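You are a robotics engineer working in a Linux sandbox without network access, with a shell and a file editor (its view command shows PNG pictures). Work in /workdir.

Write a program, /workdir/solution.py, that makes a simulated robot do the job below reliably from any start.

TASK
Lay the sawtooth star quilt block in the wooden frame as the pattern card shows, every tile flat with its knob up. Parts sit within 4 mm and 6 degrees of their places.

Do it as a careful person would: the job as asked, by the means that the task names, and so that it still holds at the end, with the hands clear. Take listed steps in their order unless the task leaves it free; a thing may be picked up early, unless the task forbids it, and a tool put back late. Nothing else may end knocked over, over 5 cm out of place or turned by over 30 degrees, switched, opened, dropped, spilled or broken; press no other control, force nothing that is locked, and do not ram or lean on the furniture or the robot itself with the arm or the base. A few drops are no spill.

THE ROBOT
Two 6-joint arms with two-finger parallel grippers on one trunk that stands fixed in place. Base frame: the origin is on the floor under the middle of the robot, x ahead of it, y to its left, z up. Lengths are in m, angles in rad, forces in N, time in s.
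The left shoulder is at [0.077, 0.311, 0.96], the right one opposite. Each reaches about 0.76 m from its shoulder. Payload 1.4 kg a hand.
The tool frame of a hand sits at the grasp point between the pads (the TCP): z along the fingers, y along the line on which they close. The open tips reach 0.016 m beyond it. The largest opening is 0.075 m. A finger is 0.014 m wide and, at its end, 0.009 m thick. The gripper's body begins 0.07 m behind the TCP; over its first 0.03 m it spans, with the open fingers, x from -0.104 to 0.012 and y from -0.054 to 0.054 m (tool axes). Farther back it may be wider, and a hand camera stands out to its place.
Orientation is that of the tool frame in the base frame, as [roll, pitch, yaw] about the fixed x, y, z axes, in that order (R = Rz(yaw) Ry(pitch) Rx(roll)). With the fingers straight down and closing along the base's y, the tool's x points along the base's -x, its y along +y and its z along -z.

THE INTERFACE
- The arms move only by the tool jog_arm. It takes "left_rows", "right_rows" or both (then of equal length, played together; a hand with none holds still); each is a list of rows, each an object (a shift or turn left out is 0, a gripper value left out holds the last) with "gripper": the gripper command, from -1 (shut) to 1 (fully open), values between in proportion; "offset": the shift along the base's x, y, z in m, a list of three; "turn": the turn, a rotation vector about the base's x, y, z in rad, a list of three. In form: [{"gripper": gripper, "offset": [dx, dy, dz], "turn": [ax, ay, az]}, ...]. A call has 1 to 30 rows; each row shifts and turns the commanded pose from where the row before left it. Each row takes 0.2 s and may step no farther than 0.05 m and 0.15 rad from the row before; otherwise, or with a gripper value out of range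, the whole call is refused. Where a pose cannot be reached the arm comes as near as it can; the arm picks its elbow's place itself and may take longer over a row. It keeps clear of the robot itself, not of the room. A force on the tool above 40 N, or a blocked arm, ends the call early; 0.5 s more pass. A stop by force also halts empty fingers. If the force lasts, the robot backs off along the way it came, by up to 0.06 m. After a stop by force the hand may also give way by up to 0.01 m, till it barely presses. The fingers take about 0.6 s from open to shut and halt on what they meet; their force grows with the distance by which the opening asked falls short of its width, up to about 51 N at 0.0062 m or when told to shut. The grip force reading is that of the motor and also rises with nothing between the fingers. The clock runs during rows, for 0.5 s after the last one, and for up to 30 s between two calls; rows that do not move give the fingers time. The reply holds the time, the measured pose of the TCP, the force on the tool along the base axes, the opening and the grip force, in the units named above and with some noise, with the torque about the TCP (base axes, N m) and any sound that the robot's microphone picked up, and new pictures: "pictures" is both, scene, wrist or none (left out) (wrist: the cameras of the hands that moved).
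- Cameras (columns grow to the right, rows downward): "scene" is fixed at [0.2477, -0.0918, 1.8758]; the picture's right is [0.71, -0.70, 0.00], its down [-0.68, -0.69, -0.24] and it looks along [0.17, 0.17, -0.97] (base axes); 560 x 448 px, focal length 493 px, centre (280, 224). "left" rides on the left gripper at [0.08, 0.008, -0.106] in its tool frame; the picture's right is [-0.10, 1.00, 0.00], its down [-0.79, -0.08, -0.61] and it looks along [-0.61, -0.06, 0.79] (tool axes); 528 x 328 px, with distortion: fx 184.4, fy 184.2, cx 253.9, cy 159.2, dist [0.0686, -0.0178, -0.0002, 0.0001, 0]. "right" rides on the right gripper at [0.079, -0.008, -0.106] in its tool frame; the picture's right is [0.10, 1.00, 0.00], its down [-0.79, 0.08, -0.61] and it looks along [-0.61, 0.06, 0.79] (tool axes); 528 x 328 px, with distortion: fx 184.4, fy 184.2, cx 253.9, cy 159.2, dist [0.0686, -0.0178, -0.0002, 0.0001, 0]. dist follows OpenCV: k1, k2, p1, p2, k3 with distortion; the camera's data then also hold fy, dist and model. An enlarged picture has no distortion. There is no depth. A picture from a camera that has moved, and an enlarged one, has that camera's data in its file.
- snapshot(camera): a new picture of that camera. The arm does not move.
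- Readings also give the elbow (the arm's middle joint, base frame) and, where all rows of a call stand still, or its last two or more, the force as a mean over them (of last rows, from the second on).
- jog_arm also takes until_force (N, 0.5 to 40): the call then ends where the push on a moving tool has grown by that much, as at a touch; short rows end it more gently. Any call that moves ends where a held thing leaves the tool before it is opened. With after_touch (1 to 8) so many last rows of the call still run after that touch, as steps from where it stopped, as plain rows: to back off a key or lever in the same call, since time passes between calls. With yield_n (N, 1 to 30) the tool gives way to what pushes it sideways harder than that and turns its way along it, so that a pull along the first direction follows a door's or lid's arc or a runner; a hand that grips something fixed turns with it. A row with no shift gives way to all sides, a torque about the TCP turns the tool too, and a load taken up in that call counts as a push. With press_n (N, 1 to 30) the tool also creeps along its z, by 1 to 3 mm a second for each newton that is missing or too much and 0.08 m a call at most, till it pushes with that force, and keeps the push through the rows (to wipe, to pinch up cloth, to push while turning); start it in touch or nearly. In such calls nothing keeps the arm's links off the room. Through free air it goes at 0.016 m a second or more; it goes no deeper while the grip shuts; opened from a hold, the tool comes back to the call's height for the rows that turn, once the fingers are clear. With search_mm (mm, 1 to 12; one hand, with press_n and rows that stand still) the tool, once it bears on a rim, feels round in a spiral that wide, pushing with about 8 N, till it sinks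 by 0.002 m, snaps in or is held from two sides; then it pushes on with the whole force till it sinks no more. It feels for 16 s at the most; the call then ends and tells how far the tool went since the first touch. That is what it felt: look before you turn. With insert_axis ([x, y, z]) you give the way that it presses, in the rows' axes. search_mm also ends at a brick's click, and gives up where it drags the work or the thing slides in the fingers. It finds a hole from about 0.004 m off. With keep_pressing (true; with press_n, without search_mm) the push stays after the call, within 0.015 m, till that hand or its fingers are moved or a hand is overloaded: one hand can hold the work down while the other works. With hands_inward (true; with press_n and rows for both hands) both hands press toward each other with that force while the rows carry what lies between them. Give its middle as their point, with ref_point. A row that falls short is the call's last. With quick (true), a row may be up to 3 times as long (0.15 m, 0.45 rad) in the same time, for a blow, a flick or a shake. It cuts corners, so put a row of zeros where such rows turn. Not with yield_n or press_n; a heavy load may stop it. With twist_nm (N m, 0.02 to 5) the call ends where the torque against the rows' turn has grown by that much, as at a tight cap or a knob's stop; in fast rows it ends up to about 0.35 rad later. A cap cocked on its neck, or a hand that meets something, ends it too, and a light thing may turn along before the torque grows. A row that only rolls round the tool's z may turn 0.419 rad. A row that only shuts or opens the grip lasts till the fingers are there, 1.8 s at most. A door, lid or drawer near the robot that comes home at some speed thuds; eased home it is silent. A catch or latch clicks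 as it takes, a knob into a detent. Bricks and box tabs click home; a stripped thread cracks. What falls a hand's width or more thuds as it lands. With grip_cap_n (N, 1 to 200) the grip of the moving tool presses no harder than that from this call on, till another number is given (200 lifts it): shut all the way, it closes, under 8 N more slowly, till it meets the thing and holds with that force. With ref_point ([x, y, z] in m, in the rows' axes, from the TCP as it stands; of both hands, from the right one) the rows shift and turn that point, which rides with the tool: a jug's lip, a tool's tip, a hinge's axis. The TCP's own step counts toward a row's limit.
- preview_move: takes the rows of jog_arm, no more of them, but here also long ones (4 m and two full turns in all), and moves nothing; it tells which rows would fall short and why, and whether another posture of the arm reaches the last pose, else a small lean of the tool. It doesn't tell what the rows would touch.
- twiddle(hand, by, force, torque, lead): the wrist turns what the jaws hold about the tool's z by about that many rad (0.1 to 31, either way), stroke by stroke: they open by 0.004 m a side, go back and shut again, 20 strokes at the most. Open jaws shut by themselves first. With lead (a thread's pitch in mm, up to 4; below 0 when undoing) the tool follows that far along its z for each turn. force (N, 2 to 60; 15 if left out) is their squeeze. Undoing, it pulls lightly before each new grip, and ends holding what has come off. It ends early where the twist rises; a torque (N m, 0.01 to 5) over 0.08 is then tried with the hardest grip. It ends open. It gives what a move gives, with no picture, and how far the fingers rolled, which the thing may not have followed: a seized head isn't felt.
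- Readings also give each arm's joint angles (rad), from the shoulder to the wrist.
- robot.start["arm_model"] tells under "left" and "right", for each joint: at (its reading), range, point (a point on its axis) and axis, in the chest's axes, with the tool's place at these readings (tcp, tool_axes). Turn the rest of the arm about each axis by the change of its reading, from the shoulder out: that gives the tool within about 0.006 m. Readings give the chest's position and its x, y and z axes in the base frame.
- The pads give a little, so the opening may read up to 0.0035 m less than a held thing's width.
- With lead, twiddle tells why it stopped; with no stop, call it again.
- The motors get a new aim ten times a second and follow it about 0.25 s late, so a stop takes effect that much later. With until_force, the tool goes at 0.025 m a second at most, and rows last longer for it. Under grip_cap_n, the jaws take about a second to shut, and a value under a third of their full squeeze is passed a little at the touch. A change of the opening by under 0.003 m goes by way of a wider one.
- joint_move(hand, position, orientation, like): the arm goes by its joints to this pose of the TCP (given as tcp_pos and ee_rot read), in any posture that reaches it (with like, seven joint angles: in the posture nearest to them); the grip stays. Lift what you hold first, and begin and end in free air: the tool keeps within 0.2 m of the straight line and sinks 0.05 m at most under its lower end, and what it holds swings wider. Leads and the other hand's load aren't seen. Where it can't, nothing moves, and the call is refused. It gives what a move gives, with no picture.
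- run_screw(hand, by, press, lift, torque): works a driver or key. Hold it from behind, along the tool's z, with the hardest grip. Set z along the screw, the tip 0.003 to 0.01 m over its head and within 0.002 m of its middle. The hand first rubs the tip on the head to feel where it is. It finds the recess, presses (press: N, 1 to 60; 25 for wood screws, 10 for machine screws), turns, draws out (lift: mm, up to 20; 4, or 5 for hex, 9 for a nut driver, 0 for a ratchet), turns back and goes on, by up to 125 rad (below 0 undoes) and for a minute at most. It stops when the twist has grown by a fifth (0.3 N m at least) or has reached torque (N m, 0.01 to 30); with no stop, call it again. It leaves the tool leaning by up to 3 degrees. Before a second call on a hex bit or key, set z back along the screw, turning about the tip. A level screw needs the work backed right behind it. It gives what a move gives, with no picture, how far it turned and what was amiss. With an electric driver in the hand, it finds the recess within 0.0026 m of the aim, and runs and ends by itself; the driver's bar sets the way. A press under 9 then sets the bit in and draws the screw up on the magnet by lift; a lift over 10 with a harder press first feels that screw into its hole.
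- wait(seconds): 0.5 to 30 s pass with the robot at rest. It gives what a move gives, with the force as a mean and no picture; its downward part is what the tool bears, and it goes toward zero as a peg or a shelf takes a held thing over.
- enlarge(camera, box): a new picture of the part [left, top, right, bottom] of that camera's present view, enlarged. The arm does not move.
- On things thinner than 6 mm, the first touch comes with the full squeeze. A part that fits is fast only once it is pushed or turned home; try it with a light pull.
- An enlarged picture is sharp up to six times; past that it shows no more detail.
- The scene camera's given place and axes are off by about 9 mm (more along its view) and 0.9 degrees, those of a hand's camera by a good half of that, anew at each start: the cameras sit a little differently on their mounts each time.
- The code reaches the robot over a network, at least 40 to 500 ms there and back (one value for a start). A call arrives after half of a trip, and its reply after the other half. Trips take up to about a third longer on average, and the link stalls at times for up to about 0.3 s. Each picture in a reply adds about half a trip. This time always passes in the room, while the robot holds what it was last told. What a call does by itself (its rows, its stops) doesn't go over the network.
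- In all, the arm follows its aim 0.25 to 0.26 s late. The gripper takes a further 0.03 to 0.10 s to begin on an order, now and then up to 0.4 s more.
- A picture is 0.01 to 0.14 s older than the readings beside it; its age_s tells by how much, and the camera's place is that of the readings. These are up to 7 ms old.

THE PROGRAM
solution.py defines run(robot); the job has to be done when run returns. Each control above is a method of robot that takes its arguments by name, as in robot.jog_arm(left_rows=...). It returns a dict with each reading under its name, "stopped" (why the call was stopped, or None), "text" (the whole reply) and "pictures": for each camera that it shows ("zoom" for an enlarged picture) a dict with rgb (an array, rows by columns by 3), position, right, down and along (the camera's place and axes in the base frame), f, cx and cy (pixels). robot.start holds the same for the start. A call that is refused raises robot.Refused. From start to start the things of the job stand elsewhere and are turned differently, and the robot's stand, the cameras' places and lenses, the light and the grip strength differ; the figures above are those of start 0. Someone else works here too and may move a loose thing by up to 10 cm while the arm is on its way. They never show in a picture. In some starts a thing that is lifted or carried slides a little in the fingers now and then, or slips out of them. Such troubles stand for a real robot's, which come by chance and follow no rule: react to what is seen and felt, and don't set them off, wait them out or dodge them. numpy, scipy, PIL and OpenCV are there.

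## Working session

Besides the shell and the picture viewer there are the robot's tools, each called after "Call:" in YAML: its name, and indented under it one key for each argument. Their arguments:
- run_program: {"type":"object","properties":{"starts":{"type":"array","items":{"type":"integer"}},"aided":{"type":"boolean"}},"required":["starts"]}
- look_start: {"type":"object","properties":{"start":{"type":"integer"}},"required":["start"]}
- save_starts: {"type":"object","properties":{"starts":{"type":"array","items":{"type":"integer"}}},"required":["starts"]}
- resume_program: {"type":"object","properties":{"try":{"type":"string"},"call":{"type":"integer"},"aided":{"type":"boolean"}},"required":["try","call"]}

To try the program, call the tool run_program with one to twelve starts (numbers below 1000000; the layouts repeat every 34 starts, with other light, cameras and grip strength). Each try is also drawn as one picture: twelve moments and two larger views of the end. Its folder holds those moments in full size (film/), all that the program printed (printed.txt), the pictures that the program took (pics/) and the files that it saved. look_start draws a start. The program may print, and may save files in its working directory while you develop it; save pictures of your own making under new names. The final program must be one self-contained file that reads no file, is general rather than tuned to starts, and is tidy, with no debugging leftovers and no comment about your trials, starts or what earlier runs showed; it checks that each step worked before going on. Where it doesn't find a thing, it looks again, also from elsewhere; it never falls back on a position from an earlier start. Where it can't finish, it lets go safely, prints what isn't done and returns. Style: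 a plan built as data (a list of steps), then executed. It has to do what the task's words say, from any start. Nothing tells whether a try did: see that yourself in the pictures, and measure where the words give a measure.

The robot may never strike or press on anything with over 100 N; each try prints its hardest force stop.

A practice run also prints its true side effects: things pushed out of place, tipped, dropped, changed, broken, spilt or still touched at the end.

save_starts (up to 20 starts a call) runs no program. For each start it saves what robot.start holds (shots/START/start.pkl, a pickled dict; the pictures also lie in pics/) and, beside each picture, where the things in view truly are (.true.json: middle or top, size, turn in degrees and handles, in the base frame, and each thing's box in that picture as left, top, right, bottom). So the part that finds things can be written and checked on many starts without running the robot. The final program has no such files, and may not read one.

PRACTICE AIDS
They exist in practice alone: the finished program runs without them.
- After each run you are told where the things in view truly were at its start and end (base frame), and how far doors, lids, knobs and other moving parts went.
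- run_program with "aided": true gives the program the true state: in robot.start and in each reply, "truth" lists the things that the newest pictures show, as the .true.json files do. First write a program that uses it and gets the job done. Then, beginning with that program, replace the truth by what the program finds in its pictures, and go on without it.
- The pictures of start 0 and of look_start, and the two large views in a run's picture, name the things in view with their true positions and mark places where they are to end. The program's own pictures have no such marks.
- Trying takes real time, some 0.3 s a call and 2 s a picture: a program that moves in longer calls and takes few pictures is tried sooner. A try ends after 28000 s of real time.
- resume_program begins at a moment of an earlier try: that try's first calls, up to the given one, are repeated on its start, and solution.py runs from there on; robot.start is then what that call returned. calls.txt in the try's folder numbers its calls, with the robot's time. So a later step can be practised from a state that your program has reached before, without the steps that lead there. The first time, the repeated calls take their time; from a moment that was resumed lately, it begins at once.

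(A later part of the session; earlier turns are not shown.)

```bash
cd /workdir; cat src/c_vision.py
```

```text
# ---------------------------------------------------------------- pictures

def colour_measure(rgb, name):
    """How much each pixel is of a tile colour (0 to 1), or how white it is."""
    if name == "white":
        return rgb.min(-1) / 100
    r, g, b = np.moveaxis(rgb / (rgb.max(-1, keepdims=True) + 12), -1, 0)
    if name == "blue":
        excess = (np.minimum(b - r, 2 * (b - g)) - 0.22) / 0.24
    elif name == "green":
        excess = (np.minimum(g - r, g - b) - 0.14) / 0.16
    elif name == "red":
        excess = (r - g - abs(g - b) - 0.35) / 0.24
    else:
        excess = (g - b - np.maximum(r - g, 2 * (g - r)) - 0.29) / 0.24
    return np.clip(excess + 0.5, 0, 1)


class View:
    """An undistorted picture, its camera's pose and the parts of it that are hidden."""

    def __init__(self, picture, camera, hand=None):
        self.rgb = cv2.GaussianBlur(picture["rgb"].astype(np.float32), (0, 0), 0.7)
        self.f = picture["f"]
        self.centre = np.array([picture["cx"], picture["cy"]]) - 0.5
        self.camera, self.hand = camera, hand
        self.hidden = np.zeros(self.rgb.shape[:2], np.uint8)
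        self.measures = {}

    def measure(self, name):
        if name not in self.measures:
            self.measures[name] = colour_measure(self.rgb, name).astype(np.float32)
        return self.measures[name]

    def local(self, points):
        return (np.asarray(points) - self.camera[:3, 3]) @ self.camera[:3, :3]

    def project(self, points):
        local = self.local(points)
        return local[..., :2] / np.maximum(local[..., 2:], 0.01) * self.f + self.centre

    def on_level(self, pixel, height):
        """Where a pixel's ray meets the level plane at this height."""
        ray = self.camera[:3, :3] @ np.r_[(pixel - self.centre) / self.f, 1]
        return self.camera[:3, 3] + ray * (height - self.camera[2, 3]) / min(ray[2], -1e-3)

    def sample(self, image, pixels, outside=0):
        return cv2.remap(image, pixels.astype(np.float32), None, cv2.INTER_LINEAR,
                         borderValue=[outside] * 3)

    def sees(self, pixels):
        """Which pixels of a two-dimensional array are in the picture and not hidden."""
        return self.sample(self.hidden, pixels, 255) == 0

    def covering(self, bodies):
        """The hidden parts together with these convex bodies."""
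        hidden = self.hidden.copy()
        for body in bodies:
            fill(hidden, self.project(body), 255, 2)
        return hidden


def fill(image, pixels, value, margin=0):
    """Paint the convex hull of the pixels."""
    hull = cv2.convexHull(np.round(np.clip(pixels, -9000, 9000) * 16).astype(np.int32))
    cv2.fillConvexPoly(image, hull, value, shift=4)
    if margin:
        cv2.polylines(image, [hull], True, value, 2 * margin, shift=4)


def across_edges(view, pose, edges):
    """The pixels of an edge model's samples and their outward normals in the picture."""
    pixels = view.project(apply(pose, edges[:, :3]))
    tangents = view.project(apply(pose, edges[:, :3] + 1e-3 * edges[:, 3:6])) - pixels
    outward = view.project(apply(pose, edges[:, :3] + 1e-3 * edges[:, 6:9])) - pixels
    normals = tangents[:, ::-1] * [1, -1] / (norm(tangents, axis=1)[:, None] + 1e-12)
    return pixels, normals * np.where((normals * outward).sum(1) < 0, -1, 1)[:, None]


def find_edges(view, pose, edges, reach, colour, hidden):
    """Search across each sample of an edge model for its edge in the picture.

    With a colour, the marked samples seek a fall of that measure; with none, all samples
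    seek any step. Gives the visible samples, their normals, the pixels found and which were."""
    if colour:
        edges = edges[edges[:, 9] > 0]
    pixels, normals = across_edges(view, pose, edges)
    offsets = np.arange(-reach - 1, reach + 1.1, 0.5)
    lines = pixels[:, None] + normals[:, None] * offsets[:, None]
    clear = view.sample(hidden, lines, 255) == 0
    visible = clear[:, len(offsets) // 2]
    if colour:
        profile = view.sample(view.measure(colour), lines)
        steps, least = profile[:, :-4] - profile[:, 4:], 0.12
    else:
        profile = view.sample(view.rgb, lines)
        steps, least = norm(profile[:, :-4] - profile[:, 4:], axis=2), 7
    steps = steps * (clear[:, :-4] & clear[:, 4:])
    offsets = offsets[2:-2]
    best = (steps * (1 - 0.4 * (offsets / reach) ** 2)).argmax(1)
    rows, inner = np.arange(len(best)), np.clip(best, 1, len(offsets) - 2)
    before, peak, after = steps[rows, inner - 1], steps[rows, inner], steps[rows, inner + 1]
    shift = 0.5 * (before - after) / np.minimum(before - 2 * peak + after, -1e-6)
    found = (peak > least) & (abs(shift) < 1.5)
    targets = pixels + normals * (offsets[inner] + 0.5 * np.clip(shift, -2, 2))[:, None]
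    return edges[visible, :3], normals[visible], targets[visible], found[visible]


@dataclass
class Fit:
    pose: np.ndarray
    support: float          # the share of the visible edge samples that the picture bears out
    samples: int
    information: np.ndarray


def fit_model(view, pose, edges_from, colour, reach, slack, hidden=None):
    """Fit an edge model's pose, coarse to fine. slack: how far it may be off, by axis."""
    hidden = view.hidden if hidden is None else hidden
    guess, stiffness = pose, np.diag(1 / np.square(slack))
    stages = [(reach * share, colour) for share in (1, 0.7, 0.5, 0.3, 0.15) if reach * share > 3]
    for reach, colour in stages + [(3, colour), (2.5, None), (1.5, None), (1.5, None)]:
        reach = round(reach * 2) / 2
        edges = edges_from(apply(inv(pose), view.camera[:3, 3]))
        points, normals, targets, found = find_edges(view, pose, edges, reach, colour, hidden)
        if found.sum() < 12:
            return Fit(pose, 0.0, 0, stiffness)
        scale = reach / 4
        for _ in range(4):
            world = apply(pose, points)
            local = view.local(world)
            errors = ((view.project(world) - targets) * normals).sum(1)
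            slopes = np.c_[normals, -(normals * local[:, :2]).sum(1) / local[:, 2]]
            slopes = slopes * view.f / local[:, 2:] @ view.camera[:3, :3].T
            jacobian = np.c_[np.cross(world - pose[:3, 3], slopes), slopes]
            weights = found / (scale ** 2 + errors ** 2) / 4
            information = jacobian.T * weights @ jacobian
            pull = jacobian.T @ (weights * errors) + stiffness @ difference(pose, guess)
            pose = nudged(pose, -np.linalg.solve(information + stiffness, pull))
    return Fit(pose, float(np.mean(found & (abs(errors) < 0.8))), len(points), information)


def slack_of(tilt, yaw, level, height):
    return np.array([tilt, tilt, yaw, level, level, height])


def fit_dark_on_pale(view, guess, edges_from, error, slack, hidden):
    """Fit a model whose marked edges are falls of whiteness, from a guess off by about error."""
    reach = error * view.f / norm(view.local(guess[:3, 3]))
    edges = edges_from(apply(inv(guess), view.camera[:3, 3]))
    edges = edges[edges[:, 9] > 0]
    pixels, outward = across_edges(view, guess, edges)
    spread = np.linspace(-reach, reach, 25)
    shifts = np.stack(np.meshgrid(spread, spread), -1).reshape(-1, 1, 2)
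    white = cv2.GaussianBlur(view.measure("white"), (0, 0), max(reach / 14, 1))
    falls = view.sample(white, pixels + shifts - 3 * outward) - view.sample(white, pixels + shifts + 3 * outward)
    scores = (falls * (view.sample(hidden, pixels + shifts, 255) == 0)).sum(1)
    shift = view.camera[:3, :2] @ shifts[scores.argmax(), 0] * view.local(guess[:3, 3])[2] / view.f
    shifted = nudged(guess, np.r_[0, 0, 0, shift])
    fits = [fit_model(view, start, edges_from, "white", max(reach * share, 4), slack, hidden)
            for start, share in ((shifted, 0.2), (shifted, 0.5), (guess, 0.3), (guess, 1))]
    return max(fits, key=lambda fit: fit.support * fit.samples)


def fit_frame(view, guess, error, bodies=()):
    """The frame's pose; the bodies hide parts of it."""
    slack = slack_of(0.04, 0.1, 2 * error, 2 * error)
    return fit_dark_on_pale(view, guess, frame_edges, error, slack, view.covering(bodies))


def spot_frame(view, height):
    """A rough pose of the frame, by the best match of its sunflower plate seen from above."""
    cell = 0.002
    template = np.zeros((240, 240), np.float32)
    fill(template, ring(4)[:, :2] @ [[1, 1], [-1, 1]] * PLATE_HALF / cell * 4 + 119.5, 1.0)
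    cv2.circle(template, (120, 120), int(0.033 / cell * 4), 0.0, -1)
    xs, ys = np.arange(0.1, 0.9, cell), np.arange(-0.6, 0.6, cell)
    grid = np.stack([*np.meshgrid(xs, ys), np.full((len(ys), len(xs)), height + PLATE_TOP)], -1)
    pixels = view.project(grid)
    above = np.where(view.sees(pixels), view.sample(view.measure("white"), pixels), 0.9)
    best = (-np.inf, None)
    for yaw in np.arange(-45, 45, 7.5):
        turned = cv2.warpAffine(template, cv2.getRotationMatrix2D((119.5, 119.5), -yaw, 1), (240, 240))
        turned = cv2.resize(turned, (60, 60), interpolation=cv2.INTER_AREA)
        scores = cv2.matchTemplate(above.astype(np.float32), turned, cv2.TM_CCOEFF_NORMED)
        _, score, _, (i, j) = cv2.minMaxLoc(scores)
        if score > best[0]:
            best = (score, flat_pose((xs[i] + 29.5 * cell, ys[j] + 29.5 * cell, height), np.radians(yaw)))
    return best[1]


def tile_mask(view, body, pose, shape, origin=0, zoom=1):
    """A tile's picture: 1 on its body, -1 on its knob, 0 elsewhere."""
    mask = np.zeros(shape, np.float32)
    for part, value in ((body, 1), (knob_body(), -1)):
        fill(mask, (view.project(apply(pose, part)) - origin) * zoom, value)
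    return mask


def fit_tile(view, colour, guess, error, slack, hidden=None, sunk=False):
    """A tile's pose. Its support also counts the colour on its top and the lack of it on its knob."""
    kind = KIND_OF[colour]
    reach = error * view.f / norm(view.local(guess[:3, 3]))
    fit = fit_model(view, guess, lambda eye: tile_edges(kind, eye, sunk), colour, reach, slack, hidden)
    if fit.samples:
        mask = tile_mask(view, tile_body(kind)[-len(OUTLINES[kind]):], fit.pose, view.hidden.shape)
        mask[(view.hidden if hidden is None else hidden) > 0] = 0
        coloured = view.measure(colour) > 0.5
        fit.support *= coloured[mask > 0].sum() / max((mask > 0).sum(), 1)
        fit.support *= 1 - coloured[mask < 0].sum() / max((mask < 0).sum(), 1)
    return fit


def spot_tile(view, colour, place, within, hidden=None):
    """The best fit of a tile of this colour that lies, in any pose, near place."""
    kind = KIND_OF[colour]
    hidden = view.hidden if hidden is None else hidden
    depth, middle = view.local(place)[2], view.project(place)
    zoom = depth / view.f / 0.0016
    half, extra = 36, int(within / 0.0016)
    size = 2 * (half + extra) + 1
    pixels = (np.stack(np.meshgrid(*[np.arange(size)] * 2), -1) - half - extra) / zoom + middle
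    patch = (2 * view.sample(view.measure(colour), pixels) - 1) * (view.sample(hidden, pixels, 255) == 0)
    guesses = []
    for tilt in [np.zeros(3), *(ring(6) * 0.42)]:
        for yaw in np.arange(0, np.pi / 2 if kind == "square" else 2 * np.pi, np.pi / 12):
            pose = nudged(flat_pose(place, yaw), np.r_[tilt, 0, 0, 0])
            if apply(inv(pose), view.camera[:3, 3])[2] < 2 * KNOB_TOP:
                continue
            mask = tile_mask(view, tile_body(kind), pose, (2 * half + 1,) * 2, middle - half / zoom, zoom)
            mask -= 0.5 * (cv2.dilate(abs(mask), np.ones((5, 5))) - abs(mask))
            _, score, _, corner = cv2.minMaxLoc(cv2.matchTemplate(patch, mask, cv2.TM_CCORR))
            shift = view.camera[:3, :2] @ (np.array(corner) - extra) * 0.0016
            guesses.append((score / norm(mask) * (0.95 if tilt.any() else 1),
                            nudged(pose, np.r_[0, 0, 0, shift])))
    guesses.sort(key=lambda guess: -guess[0])
    fits = [fit_tile(view, colour, pose, 0.006, slack_of(0.4, 0.5, 0.03, 0.025), hidden)
            for _, pose in guesses[:10]]
    return max(fits, key=lambda fit: fit.support, default=Fit(flat_pose(place), 0.0, 0, None))


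def colour_patches(view, colour, height, hidden):
    """Where patches of a colour and of about a tile's size lie, taken to be at this height."""
    mask = ((view.measure(colour) > 0.5) & (hidden == 0)).astype(np.uint8)
    mask = cv2.morphologyEx(mask, cv2.MORPH_OPEN, np.ones((2, 2), np.uint8))
    _, _, stats, middles = cv2.connectedComponentsWithStats(mask)
    places = []
    for pixels, middle in zip(stats[1:, cv2.CC_STAT_AREA], middles[1:]):
        place = view.on_level(middle, height)
        if 0.00016 < pixels * (view.local(place)[2] / view.f) ** 2 < 0.008:
            places.append(place)
    return places


def many_coloured(view):
    """The outlines of the patches in which at least three of the tiles' colours meet."""
    masks = np.array([view.measure(colour) > 0.5 for colour in KIND_OF])
    joined = cv2.morphologyEx(masks.any(0).astype(np.uint8), cv2.MORPH_CLOSE, np.ones((5, 5), np.uint8))
    outlines = []
    for contour in cv2.findContours(joined, cv2.RETR_EXTERNAL, cv2.CHAIN_APPROX_NONE)[0]:
        inside = cv2.drawContours(np.zeros_like(joined), [contour], 0, 1, -1) > 0
        if inside.sum() > 250 and (masks[:, inside].mean(1) > 0.05).sum() >= 3:
            outlines.append(cv2.convexHull(contour)[:, 0].astype(np.float32))
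    return sorted(outlines, key=cv2.contourArea, reverse=True)


def read_block(view, outline, slots):
    """The card's pose (x up, z out of its face) and the colour it shows in each slot, or None."""
    corners = cv2.approxPolyDP(outline, 0.03 * cv2.arcLength(outline, True), True)[:, 0]
    if len(corners) != 4:
        return None
    corners = corners[::-1] if cv2.contourArea(corners, True) > 0 else corners
    block = np.c_[square_outline(CARD_BLOCK / 2), np.zeros(4)]
    lens = np.array([[view.f, 0, view.centre[0]], [0, view.f, view.centre[1]], [0, 0, 1]])
    _, turn, shift = cv2.solvePnP(block, corners.astype(float), lens, None, flags=cv2.SOLVEPNP_SQPNP)
    card = view.camera @ make_pose(turn, shift[:, 0])
    card = max((card @ flat_pose((0, 0, 0), quarter * np.pi / 2) for quarter in range(4)), key=lambda pose: pose[2, 0])
    colours = []
    for slot in slots:
        spots = (slot.pose[:3, 3] + ring(12) * 0.0095) * [1, 1, 0] * CARD_BLOCK / (2 * FRAME_INNER)
        pixels = view.project(apply(card, spots))[None]
        shares = {colour: view.sample(view.measure(colour), pixels).mean()
                  for colour in KIND_OF if KIND_OF[colour] == slot.kind}
        colours.append(max(shares, key=shares.get))
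        if shares[colours[-1]] < 0.5:
            return None
    return (card, colours) if all(colours.count(colour) == 4 for colour in KIND_OF) else None
```

```bash
cd /workdir; cat src/d_arm.py
```

```text
# ---------------------------------------------------------------- the arms

# Joints, from the trunk out: swing, shoulder, elbow, wrist pitch, wrist yaw, wrist roll.
ROOTS = {"left": np.array([0.06, 0.3, 0.96]), "right": np.array([0.06, -0.3, 0.96])}
OUTWARD = {"left": 1, "right": -1}
SHOULDER_OUT, UPPER_ARM, FOREARM, WRIST, STRAIGHT = 0.02, 0.264, 0.2522, 0.074, 0.2402
WRIST_TO_TCP = np.array([0.044, 0.0, 0.1663])
LOWER = np.array([-2.3, -1.3, STRAIGHT + 0.1, -1.46, -1.4, -1.96])
UPPER = np.array([2.3, 1.98, 2.85, 1.46, 1.4, 1.96])
SHOULDER = 1

# A joint at rest sticks until its aim is farther off than its friction band. A brief pulse
# of the aim past a threshold moves it by a share of the excess; the first two need two rows.
BAND = np.array([0.007, 0.029, 0.017, 0.021, 0.017, 0.016])
BAND_MIDDLE = np.array([0, -0.003, -0.004, 0, 0, 0])
PULSE_THRESHOLD = np.array([0.009, 0.038, 0.028, 0.029, 0.026, 0.024])
PULSE_SHARE = np.array([0.8, 1.1, 0.5, 0.4, 0.35, 0.5])
PULSE_SCATTER = np.array([0.003, 0.0025, 0.003, 0.0012, 0.0015, 0.0015])
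PULSE_LONG = np.array([1, 1, 0, 0, 0, 0])
PULSE_LIMIT = 0.022

# The hand, in the tool frame. A finger: (z, x of its far edge, thickness), from the tip back.
FINGER = [(0.016, -0.0061, 0.0027), (-0.01, -0.0254, 0.0074), (-0.07, -0.07, 0.031)]
FINGER_NEAR = 0.0061
PALM = prism(np.array([[-0.104, -0.054], [0.012, -0.054], [0.012, 0.054], [-0.104, 0.054]]), -0.1, -0.07)
CAMERA = np.array([[x, y, z] for x, z in ((0.097, -0.093), (0.111, -0.111)) for y in (-0.03, 0, 0.03)])
WIDEST = 0.075


def hand_pose(place, heading, lean):
    """The fingers point down and, by lean, toward heading; the camera is behind them."""
    return flat_pose(place, heading) @ make_pose((0, np.pi - lean, 0))


def forward(side, joints):
    swing, upper, elbow, pitch, yaw, roll = joints
    angles = np.array([upper, upper + elbow - STRAIGHT, upper + elbow + pitch])
    links = np.array([UPPER_ARM, FOREARM, WRIST])
    wrist = (SHOULDER_OUT + links @ np.sin(angles), 0, links @ np.cos(angles))
    return (flat_pose(ROOTS[side], swing) @ make_pose((0, angles[2], 0), wrist) @ make_pose((-yaw, 0, 0))
            @ make_pose((0, 0, roll)) @ make_pose(shift=WRIST_TO_TCP))


def inverse(side, hands):
    """The joints for one or many poses; out of reach, the elbow is bent the wrong way."""
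    axes = hands[..., :3, :3]
    x, y, z = np.moveaxis(hands[..., :3, 3] - axes @ WRIST_TO_TCP - ROOTS[side], -1, 0)
    swing = np.arctan2(y, x)
    cos, sin = np.cos(swing)[..., None], np.sin(swing)[..., None]
    ahead, left = cos * axes[..., 0, :] + sin * axes[..., 1, :], cos * axes[..., 1, :] - sin * axes[..., 0, :]
    down = np.arctan2(ahead[..., 2], axes[..., 2, 2]) % (2 * np.pi)
    out, z = np.hypot(x, y) - SHOULDER_OUT - WRIST * np.sin(down), z - WRIST * np.cos(down)
    stretch = (out ** 2 + z ** 2 - UPPER_ARM ** 2 - FOREARM ** 2) / (2 * UPPER_ARM * FOREARM)
    bend = np.arccos(np.clip(stretch, -1, 1)) - np.maximum(stretch - 1, 0)
    upper = np.arctan2(out, z) - np.arctan2(FOREARM * np.sin(bend), UPPER_ARM + FOREARM * np.cos(bend))
    return np.stack([swing, upper, bend + STRAIGHT, down - upper - bend - STRAIGHT,
                     np.arcsin(np.clip(left[..., 2], -1, 1)), np.arctan2(left[..., 0], left[..., 1])], -1)


def gravity_levers(joints):
    """Roughly how the arm's weight bears on each joint."""
    upper, elbow, pitch = np.moveaxis(joints[..., 1:4], -1, 0)
    hand = 0.15 * np.sin(upper + elbow + pitch)
    fore = hand + 0.38 * np.sin(upper + elbow - STRAIGHT)
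    return np.stack([0 * hand, fore + 0.53 * np.sin(upper), fore, hand, 0 * hand, 0 * hand], -1)


def finger_bodies(width):
    """Convex pieces of both fingers, in the tool frame."""
    slices = [[(x, width / 2 + y, z) for x in (far, FINGER_NEAR) for y in (0, thick)] for z, far, thick in FINGER]
    return [np.array(slices[i] + slices[i + 1]) * [1, sign, 1] for i in (0, 1) for sign in (1, -1)]


def finger_edges(width):
    """The outline of the open fingers as their own camera sees it."""
    (tip, far, thick), (back, back_far, back_thick) = FINGER[:2]
    corners = np.array([(back_far, 0, back), (far, 0, tip), (FINGER_NEAR, 0, tip), (FINGER_NEAR, thick, tip),
                        (FINGER_NEAR, back_thick, back)]) + [0, width / 2, 0]
    inward = np.array([(0, 1, 0), (0, 1, 0), (0, 0, -1), (0, -1, 0)])
    return np.vstack([edge(corners[i] * mirror, corners[i + 1] * mirror, inward[i] * mirror, count, 1)
                      for mirror in ([1, 1, 1], [1, -1, 1]) for i, count in enumerate((20, 10, 4, 20))])


class Calibration:
    """A Kalman filter over the small errors of both arms and over the frame's pose."""

    ARM_SPREAD = np.repeat([0.035, 0.025, 0.007, 0.0015, 0.015, 0.006], [6, 6, 3, 3, 3, 3])
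    PARTS = {"left": slice(0, 24), "right": slice(24, 48)}
    NOISE = np.repeat([0.006, 0.0012], 3)

    def __init__(self):
        self.state = np.r_[np.zeros(48), 0.45, 0.0, 0.75, 0.0]
        self.covariance = np.diag(np.r_[self.ARM_SPREAD, self.ARM_SPREAD, 0.3, 0.3, 0.02, 1.0] ** 2)

    def errors(self, side, state=None):
        """An arm's joint offsets, its sag, and the misplacement of its tool and of its root."""
        own = (self.state if state is None else state)[self.PARTS[side]]
        root = make_pose(own[18:21], own[21:] + ROOTS[side]) @ make_pose(shift=-ROOTS[side])
        return own[:6], own[6:12], make_pose(own[12:15], own[15:18]), root

    def hand(self, side, joints, state=None):
        """Where the hand truly is when the joints read so."""
        offsets, sag, tool, root = self.errors(side, state)
        return root @ forward(side, joints + offsets + sag * gravity_levers(joints)) @ tool

    def joints(self, side, hands):
        offsets, sag, tool, root = self.errors(side)
        joints = inverse(side, inv(root) @ hands @ inv(tool)) - offsets
        return joints - sag * gravity_levers(joints)

    def frame(self, state=None):
        *place, yaw = (self.state if state is None else state)[48:]
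        return flat_pose(place, yaw)

    def learn(self, side, joints, view, fit):
        """Take in one sight of the frame."""
        seen = inv(view.hand) @ fit.pose

        def miss(state):
            return difference(self.hand(side, joints, state) @ seen, self.frame(state))

        error = miss(self.state)
        slopes = np.array([miss(self.state + step) - error for step in np.eye(52) * 1e-6]).T / 1e-6
        noise = np.diag(self.NOISE ** 2) + 4 * inv(fit.information)
        wander = [0.001, 0.001, 0, 0.006]
        spread = slopes @ self.covariance @ slopes.T + noise
        if error @ np.linalg.solve(spread, error) > 30:
            wander = [0.1, 0.1, 0, 0.5]
        self.covariance[48:, 48:] += np.diag(np.square(wander))
        gain = self.covariance @ slopes.T @ inv(slopes @ self.covariance @ slopes.T + noise)
        self.state = self.state - gain @ error
        self.covariance = self.covariance - gain @ slopes @ self.covariance


class Link:
    """The robot, with its newest readings."""

    def __init__(self, robot):
        self.robot, self.readings = robot, robot.start

    def call(self, control, **arguments):
        try:
            reply = getattr(self.robot, control)(**arguments)
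        except self.robot.Refused as refusal:
            raise Trouble(f"{control} was refused: {refusal}") from None
        if "left_tcp_pos" in reply:
            self.readings = reply
        return reply


def camera_pose(picture):
    axes = np.array([picture["right"], picture["down"], picture["along"]]).T
    return make_pose(Rotation.from_matrix(axes).as_rotvec(), picture["position"])


class Arm:
    """One arm: moves that allow for its joints' friction, its gripper and its camera."""

    def __init__(self, link, side, calibration):
        self.link, self.side, self.calibration = link, side, calibration
        picture = link.readings["pictures"][side]
        self.mount = inv(self.read_pose()) @ camera_pose(picture)
        self.lens, self.picture_size = picture, picture["rgb"].shape[1::-1]
        self.aim = None                 # the commanded joints, while they are known
        self.thresholds = np.array([PULSE_THRESHOLD] * 2)
        self.tile = self.grip = None    # the held tile and its pose in the tool frame

    def read_pose(self):
        turn = Rotation.from_euler("xyz", self.link.readings[f"{self.side}_ee_rot"])
        return make_pose(turn.as_rotvec(), self.link.readings[f"{self.side}_tcp_pos"])

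    @property
    def joints(self):
        return inverse(self.side, self.read_pose())

    @property
    def hand(self):
        return self.calibration.hand(self.side, self.joints)

    @property
    def width(self):
        return self.link.readings[f"{self.side}_gripper_width"]

    def joints_for(self, hand):
        return np.clip(self.calibration.joints(self.side, hand), LOWER - 0.03, UPPER + 0.03)

    def jacobian(self, point):
        """How a pose that rides with the tool moves with each joint."""
        joints, here = self.joints, self.hand @ point
        return np.array([difference(self.calibration.hand(self.side, joints + step) @ point, here)
                         for step in np.eye(6) * 1e-5]).T / 1e-5

    def take_command(self):
        """Give the arm an absolute aim where it stands; rows only count from the last aim."""
        aim = self.joints + BAND_MIDDLE
        pose = forward(self.side, aim)
        self.link.call("joint_move", hand=self.side, position=pose[:3, 3].tolist(),
                       orientation=Rotation.from_matrix(pose[:3, :3]).as_euler("xyz").tolist(),
                       like=list(self.link.readings[f"{self.side}_joint angles"]))
        self.aim = aim

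    def send(self, aims, width=None):
        """Play joint aims, a row each. Tells why the robot stopped, if it did."""
        if self.aim is None:
            self.take_command()
        rows = []
        for aim in aims:
            whole = difference(forward(self.side, aim), forward(self.side, self.aim))
            parts = int(max(norm(whole[:3]) / 0.146, norm(whole[3:]) / 0.049)) + 1
            poses = [forward(self.side, joints) for joints in np.linspace(self.aim, aim, parts + 1)]
            for step in map(difference, poses[1:], poses):
                rows.append({"turn": step[:3].tolist(), "offset": step[3:].tolist()})
            self.aim = aim
        if width is not None:
            rows[0]["gripper"] = 2 * width / WIDEST - 1
        aim, self.aim = self.aim, None
        for first in range(0, len(rows), 30):
            stopped = self.link.call("jog_arm", **{f"{self.side}_rows": rows[first:first + 30]})["stopped"]
            if stopped:
                dbg("STOP", self.side, stopped, self.link.readings["text"][:200])  #D
                return stopped
        self.aim = aim
        return None

    def set_width(self, width):
        self.send([self.joints + BAND_MIDDLE] * 3, width)

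    def follow(self, path, width=None, pace=1.0):
        """Move through a finely spaced joint path, each aim led by the joint's friction."""
        poses = [forward(self.side, joints) for joints in path]
        steps = np.array(list(map(difference, poses[1:], poses)))
        lengths = np.maximum(norm(steps[:, :3], axis=1) / 0.11, norm(steps[:, 3:], axis=1) / 0.036) / pace
        lengths = np.r_[0, np.cumsum(lengths + 1e-9)]
        speeds = np.array([0.5] + [1] * int(np.ceil(max(lengths[-1] - 1.35, 0))) + [0.6, 0.25])
        marks = np.cumsum(speeds) / speeds.sum() * lengths[-1]
        rows = np.array([np.interp(marks, lengths, joint) for joint in path.T]).T
        leads = BAND * np.clip(np.diff(rows, axis=0, prepend=path[:1]) / 0.0003, -1, 1)
        aims = rows + BAND_MIDDLE + leads
        stopped = self.send([*aims, aims[-1]], width)
        record("moves", side=self.side, start=path[0], goal=path[-1], lead=leads[-1], aim=aims[-1], q=self.joints, stopped=stopped, last=rows[-1] - rows[-2])  #D
        if stopped and norm(difference(self.read_pose(), poses[-1])[3:]) > 0.02:
            raise Trouble(f"the {self.side} arm was stopped: {stopped}")

    def straight(self, start, end):
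        """The joint path on which the hand goes straight between two poses."""
        step = difference(end, start)
        return self.joints_for(np.array([nudged(start, step * share) for share in np.linspace(0, 1, 9)]))

    def slide(self, hand, width=None):
        """A short, slow, straight move."""
        path = self.straight(self.hand, hand)
        self.follow(np.vstack([self.joints, path[1:]]), width, 0.5)

    def lowest(self, hand):
        bodies = [*finger_bodies(self.width)[:2], PALM, CAMERA]
        if self.tile:
            bodies.append(apply(self.grip, tile_body(self.tile.kind)))
        return apply(hand, np.vstack(bodies))[:, 2].min()

    def travel(self, hand, clearance, width=None):
        """Go up to where all of the hand is above clearance, across, and down to a pose."""
        def above(pose):
            return raised(pose, max(clearance - self.lowest(pose), 0))

        up, down = self.straight(self.hand, above(self.hand)), self.straight(above(hand), hand)
        across = np.linspace(up[-1], down[0], 40)
        for joints in across[1:-1]:
            for _ in range(3):
                lack = clearance - self.lowest(self.calibration.hand(self.side, joints))
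                joints[SHOULDER] -= max(lack, 0) / 0.45
        self.follow(np.vstack([self.joints, up[1:], across, down]), width)

    def pulse(self, step):
        """Turn the joints by a few milliradians each, and learn their thresholds from it."""
        step = step / max(1, abs(step).max() / PULSE_LIMIT)
        start, which = self.joints, ((step > 0).astype(int), np.arange(6))
        swing = np.sign(step) * self.thresholds[which] + step / PULSE_SHARE
        middle = start + BAND_MIDDLE
        self.send([middle, middle + swing * PULSE_LONG, middle + swing, middle])
        short = (step - (self.joints - start)) * np.sign(step) / PULSE_SHARE
        self.thresholds[which] += np.clip(0.5 * short, -0.004, 0.004)
        self.thresholds = np.clip(self.thresholds, 0.4 * PULSE_THRESHOLD, PULSE_THRESHOLD + 0.025)
        record("pulses", side=self.side, start=start, step=step, swing=swing, got=self.joints - start)  #D

    def trim(self, point, goal, weights, pulses=4):
        """Pulse a pose that rides with the tool toward goal, till its weighted error is under 1.

        Each pulse uses the set of joints that promises the least error, their scatter included."""
        for _ in range(pulses):
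            error = weights @ difference(goal, self.hand @ point)
            if norm(error) < 1:
                break
            slopes = weights @ self.jacobian(point)
            options = []
            for used in np.ndindex(*[2] * 6):
                part = slopes * used
                step = np.linalg.solve(part.T @ part + np.eye(6) / 0.04 ** 2, part.T @ error)
                cost = norm(error - part @ step) ** 2 + norm(part * PULSE_SCATTER) ** 2 + norm(step / 0.04) ** 2
                options.append((cost, step))
            step = min(options, key=lambda option: option[0])[1]
            if not step.any():
                break
            self.pulse(step)

    def look(self, toward=None, span=None):
        """A picture: the whole, or a part span pixels wide about a place in the tool frame."""
        size = np.array(self.picture_size)
        box = [0, 0, *size.tolist()]
        if toward is not None:
            local = apply(inv(self.mount), toward)
            middle = local[:2] / max(local[2], 0.01) * self.lens["f"] + [self.lens["cx"], self.lens["cy"]]
            part = size * np.clip(span / size[0], 1 / 6, 1)
            corner = np.clip(middle - part / 2, 0, size - part)
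            box = np.r_[corner, corner + part].astype(int).tolist()
        picture = self.link.call("enlarge", camera=self.side, box=box)["pictures"]["zoom"]
        hand = self.hand
        mount = inv(self.read_pose()) @ camera_pose(picture)
        mount[:3, 3] = self.mount[:3, 3]
        view = View(picture, hand @ mount, hand)
        view.hidden = view.covering([apply(hand, body) for body in [*finger_bodies(self.width), PALM]])
        record("views", side=self.side, q=self.joints, width=self.width, picture=picture, camera=view.camera, hand=hand, grip=self.grip, frame=self.calibration.frame(), time=self.link.readings["time_s"])  #D
        return view

    def look_at(self, place, size):
        """A picture of about this size around a place."""
        toward = apply(inv(self.hand), place)
        return self.look(toward, size * self.lens["f"] / apply(inv(self.mount), toward)[2])

    def find_fingers(self):
        """Correct the camera's place on the hand by where it sees the open fingers."""
        view = self.look((0, 0, 0.005), 200)
        edges = finger_edges(self.width)
        slack = np.repeat([0.004, 0.02], 3)
        fit = fit_dark_on_pale(view, view.hand, lambda eye: edges, 0.016, slack, 0 * view.hidden)
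        dbg("fingers", self.side, fit.support, 1000 * (inv(view.hand) @ fit.pose)[:3, 3])  #D
        if fit.support < 0.8:
            return False
        self.mount[:3, 3] -= (inv(view.hand) @ fit.pose)[:3, 3]
        return True
```

```bash
cd /workdir; cat src/e_routes.py
```

```text
# ---------------------------------------------------------------- choosing grasps and routes

HEADINGS = np.arange(24) * np.pi / 12
LEANS = np.radians([-20, -10, 0, 6, 12, 18, 24, 30, 35, 40, 44, 47])
OPENING = 0.03          # of the fingers about a knob
RELAY_COST = 2.5        # of setting a tile down on its way, to take it anew


def grasp_pose(heading, lean):
    """The hand's pose in a tile's axes: the pads on the knob, the tips just over the tile."""
    pad, tips = 0.009, 0.0025
    height = TILE_THICK + tips + (FINGER[0][0] - pad) * np.cos(lean) + FINGER_NEAR * abs(np.sin(lean))
    return hand_pose((0, 0, height), heading, lean) @ make_pose(shift=(0, 0, -pad))


GRASPS = np.array([[grasp_pose(heading, lean) for lean in LEANS] for heading in HEADINGS])
BULK = np.vstack([CAMERA, PALM[:4], (PALM[:4] + np.roll(PALM[:4], 1, 0)) / 2])
TIPS = np.array([(x, sign * (OPENING / 2 + thick / 2), z) for z, far, thick in FINGER[:2]
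                 for x in (far, FINGER_NEAR) for sign in (1, -1)])


@dataclass
class Room:
    """What a hand has to keep clear of."""
    frame: np.ndarray
    card: np.ndarray
    tiles: list = field(default_factory=list)       # poses

    def clearance(self, points):
        """How far the points stay off the board, the frame, the tiles and the card."""
        x, y, z = np.moveaxis(apply(inv(self.frame), points), -1, 0)
        clear = np.minimum(z, np.maximum(np.maximum(abs(x), abs(y)) - FRAME_OUTER, z - RIM_TOP))
        for pose in self.tiles:
            off = points - pose[:3, 3]
            clear = np.minimum(clear, np.maximum(norm(off[..., :2], axis=-1) - 0.025, off[..., 2] - KNOB_TOP))
        if self.card is not None:
            x, y, z = np.moveaxis(apply(inv(self.card), points), -1, 0)
            clear = np.minimum(clear, np.maximum(np.maximum(abs(y) - 2 * CARD_BLOCK, x - CARD_BLOCK), z - 0.005))
        return clear

    def cost(self, arm, hands):
        """How awkward each of these poses is for an arm; infinite if it cannot take it."""
        joints = arm.calibration.joints(arm.side, hands)
        margins = np.minimum(joints - LOWER, UPPER - joints)
        cost = 6 * (np.maximum([0.3, 0.2, 0.55, 0.3, 0.3, 0.3] - margins, 0) ** 2).sum(-1)
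        cost += 0.6 * joints[..., 4] ** 2 + 0.06 * joints[..., 5] ** 2 + 3 * (1 + hands[..., 2, 2])
        cost[margins.min(-1) < 0] = np.inf
        open_ = np.isfinite(cost)
        axes, places = np.swapaxes(hands[open_][:, :3, :3], 1, 2), hands[open_][:, None, :3, 3]
        clear = self.clearance(BULK @ axes + places).min(-1)
        crowding = np.where(clear > 0.002, 2 * np.maximum(1 - clear / 0.03, 0) ** 2, np.inf)
        for pose in self.tiles:
            off = TIPS @ axes + places - apply(pose, UP * KNOB_TOP)
            crowding += 2 * ((norm(off[..., :2], axis=-1) < KNOB_RADIUS + 0.006) & (off[..., 2] < 0.003)).any(-1)
        cost[open_] += crowding
        return cost


class Routes:
    """The least cost of getting a tile into a slot, directly or by way of free spots."""

    def __init__(self, arms, room, slot, spots, spot_costs):
        self.room, self.spots = room, spots
        self.goals = [room.frame @ pose for pose in slot.turns()]
        self.holding = {arm: room.cost(arm, np.array(self.goals)[:, None, None] @ GRASPS).min(0) for arm in arms}
        turned = (np.arange(len(HEADINGS))[:, None] + np.arange(len(HEADINGS))) % len(HEADINGS)
        at_spots = {arm: costs[:, turned] for arm, costs in spot_costs.items()}  # spot, yaw, heading, lean
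        for _ in range(2):
            self.lying = np.min([(at_spots[arm] + self.holding[arm]).min((2, 3)) for arm in arms], 0)
            self.lying += RELAY_COST + np.array([extra for _, extra in spots])[:, None]
            for arm in arms:
                onward = (at_spots[arm] + self.lying[:, :, None, None]).min((0, 1))
                self.holding[arm] = np.minimum(self.holding[arm], onward)

    def best_grasp(self, arm, pose, room, staying=0.0):
        """The cost and the grasp with which an arm best takes a tile; staying favours its posture."""
        hands = pose @ GRASPS
        costs = room.cost(arm, hands) + self.holding[arm]
        costs += staying * norm(hands[..., :3, :3] - arm.hand[:3, :3], axis=(-1, -2))
        best = np.unravel_index(costs.argmin(), costs.shape)
        return costs[best], GRASPS[best]

    def destination(self, arm):
        """Where the arm best puts the tile that it holds, and whether that is the slot."""
        poses = self.goals + [flat_pose(place, yaw) for place, _ in self.spots for yaw in HEADINGS]
        costs = self.room.cost(arm, np.array(poses) @ inv(arm.grip))
        costs[len(self.goals):] += np.minimum(self.lying.ravel(), 100)
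        if not np.isfinite(costs.min()):
            raise Trouble("there is nowhere to put the tile")
        return poses[costs.argmin()], costs.argmin() < len(self.goals)
```

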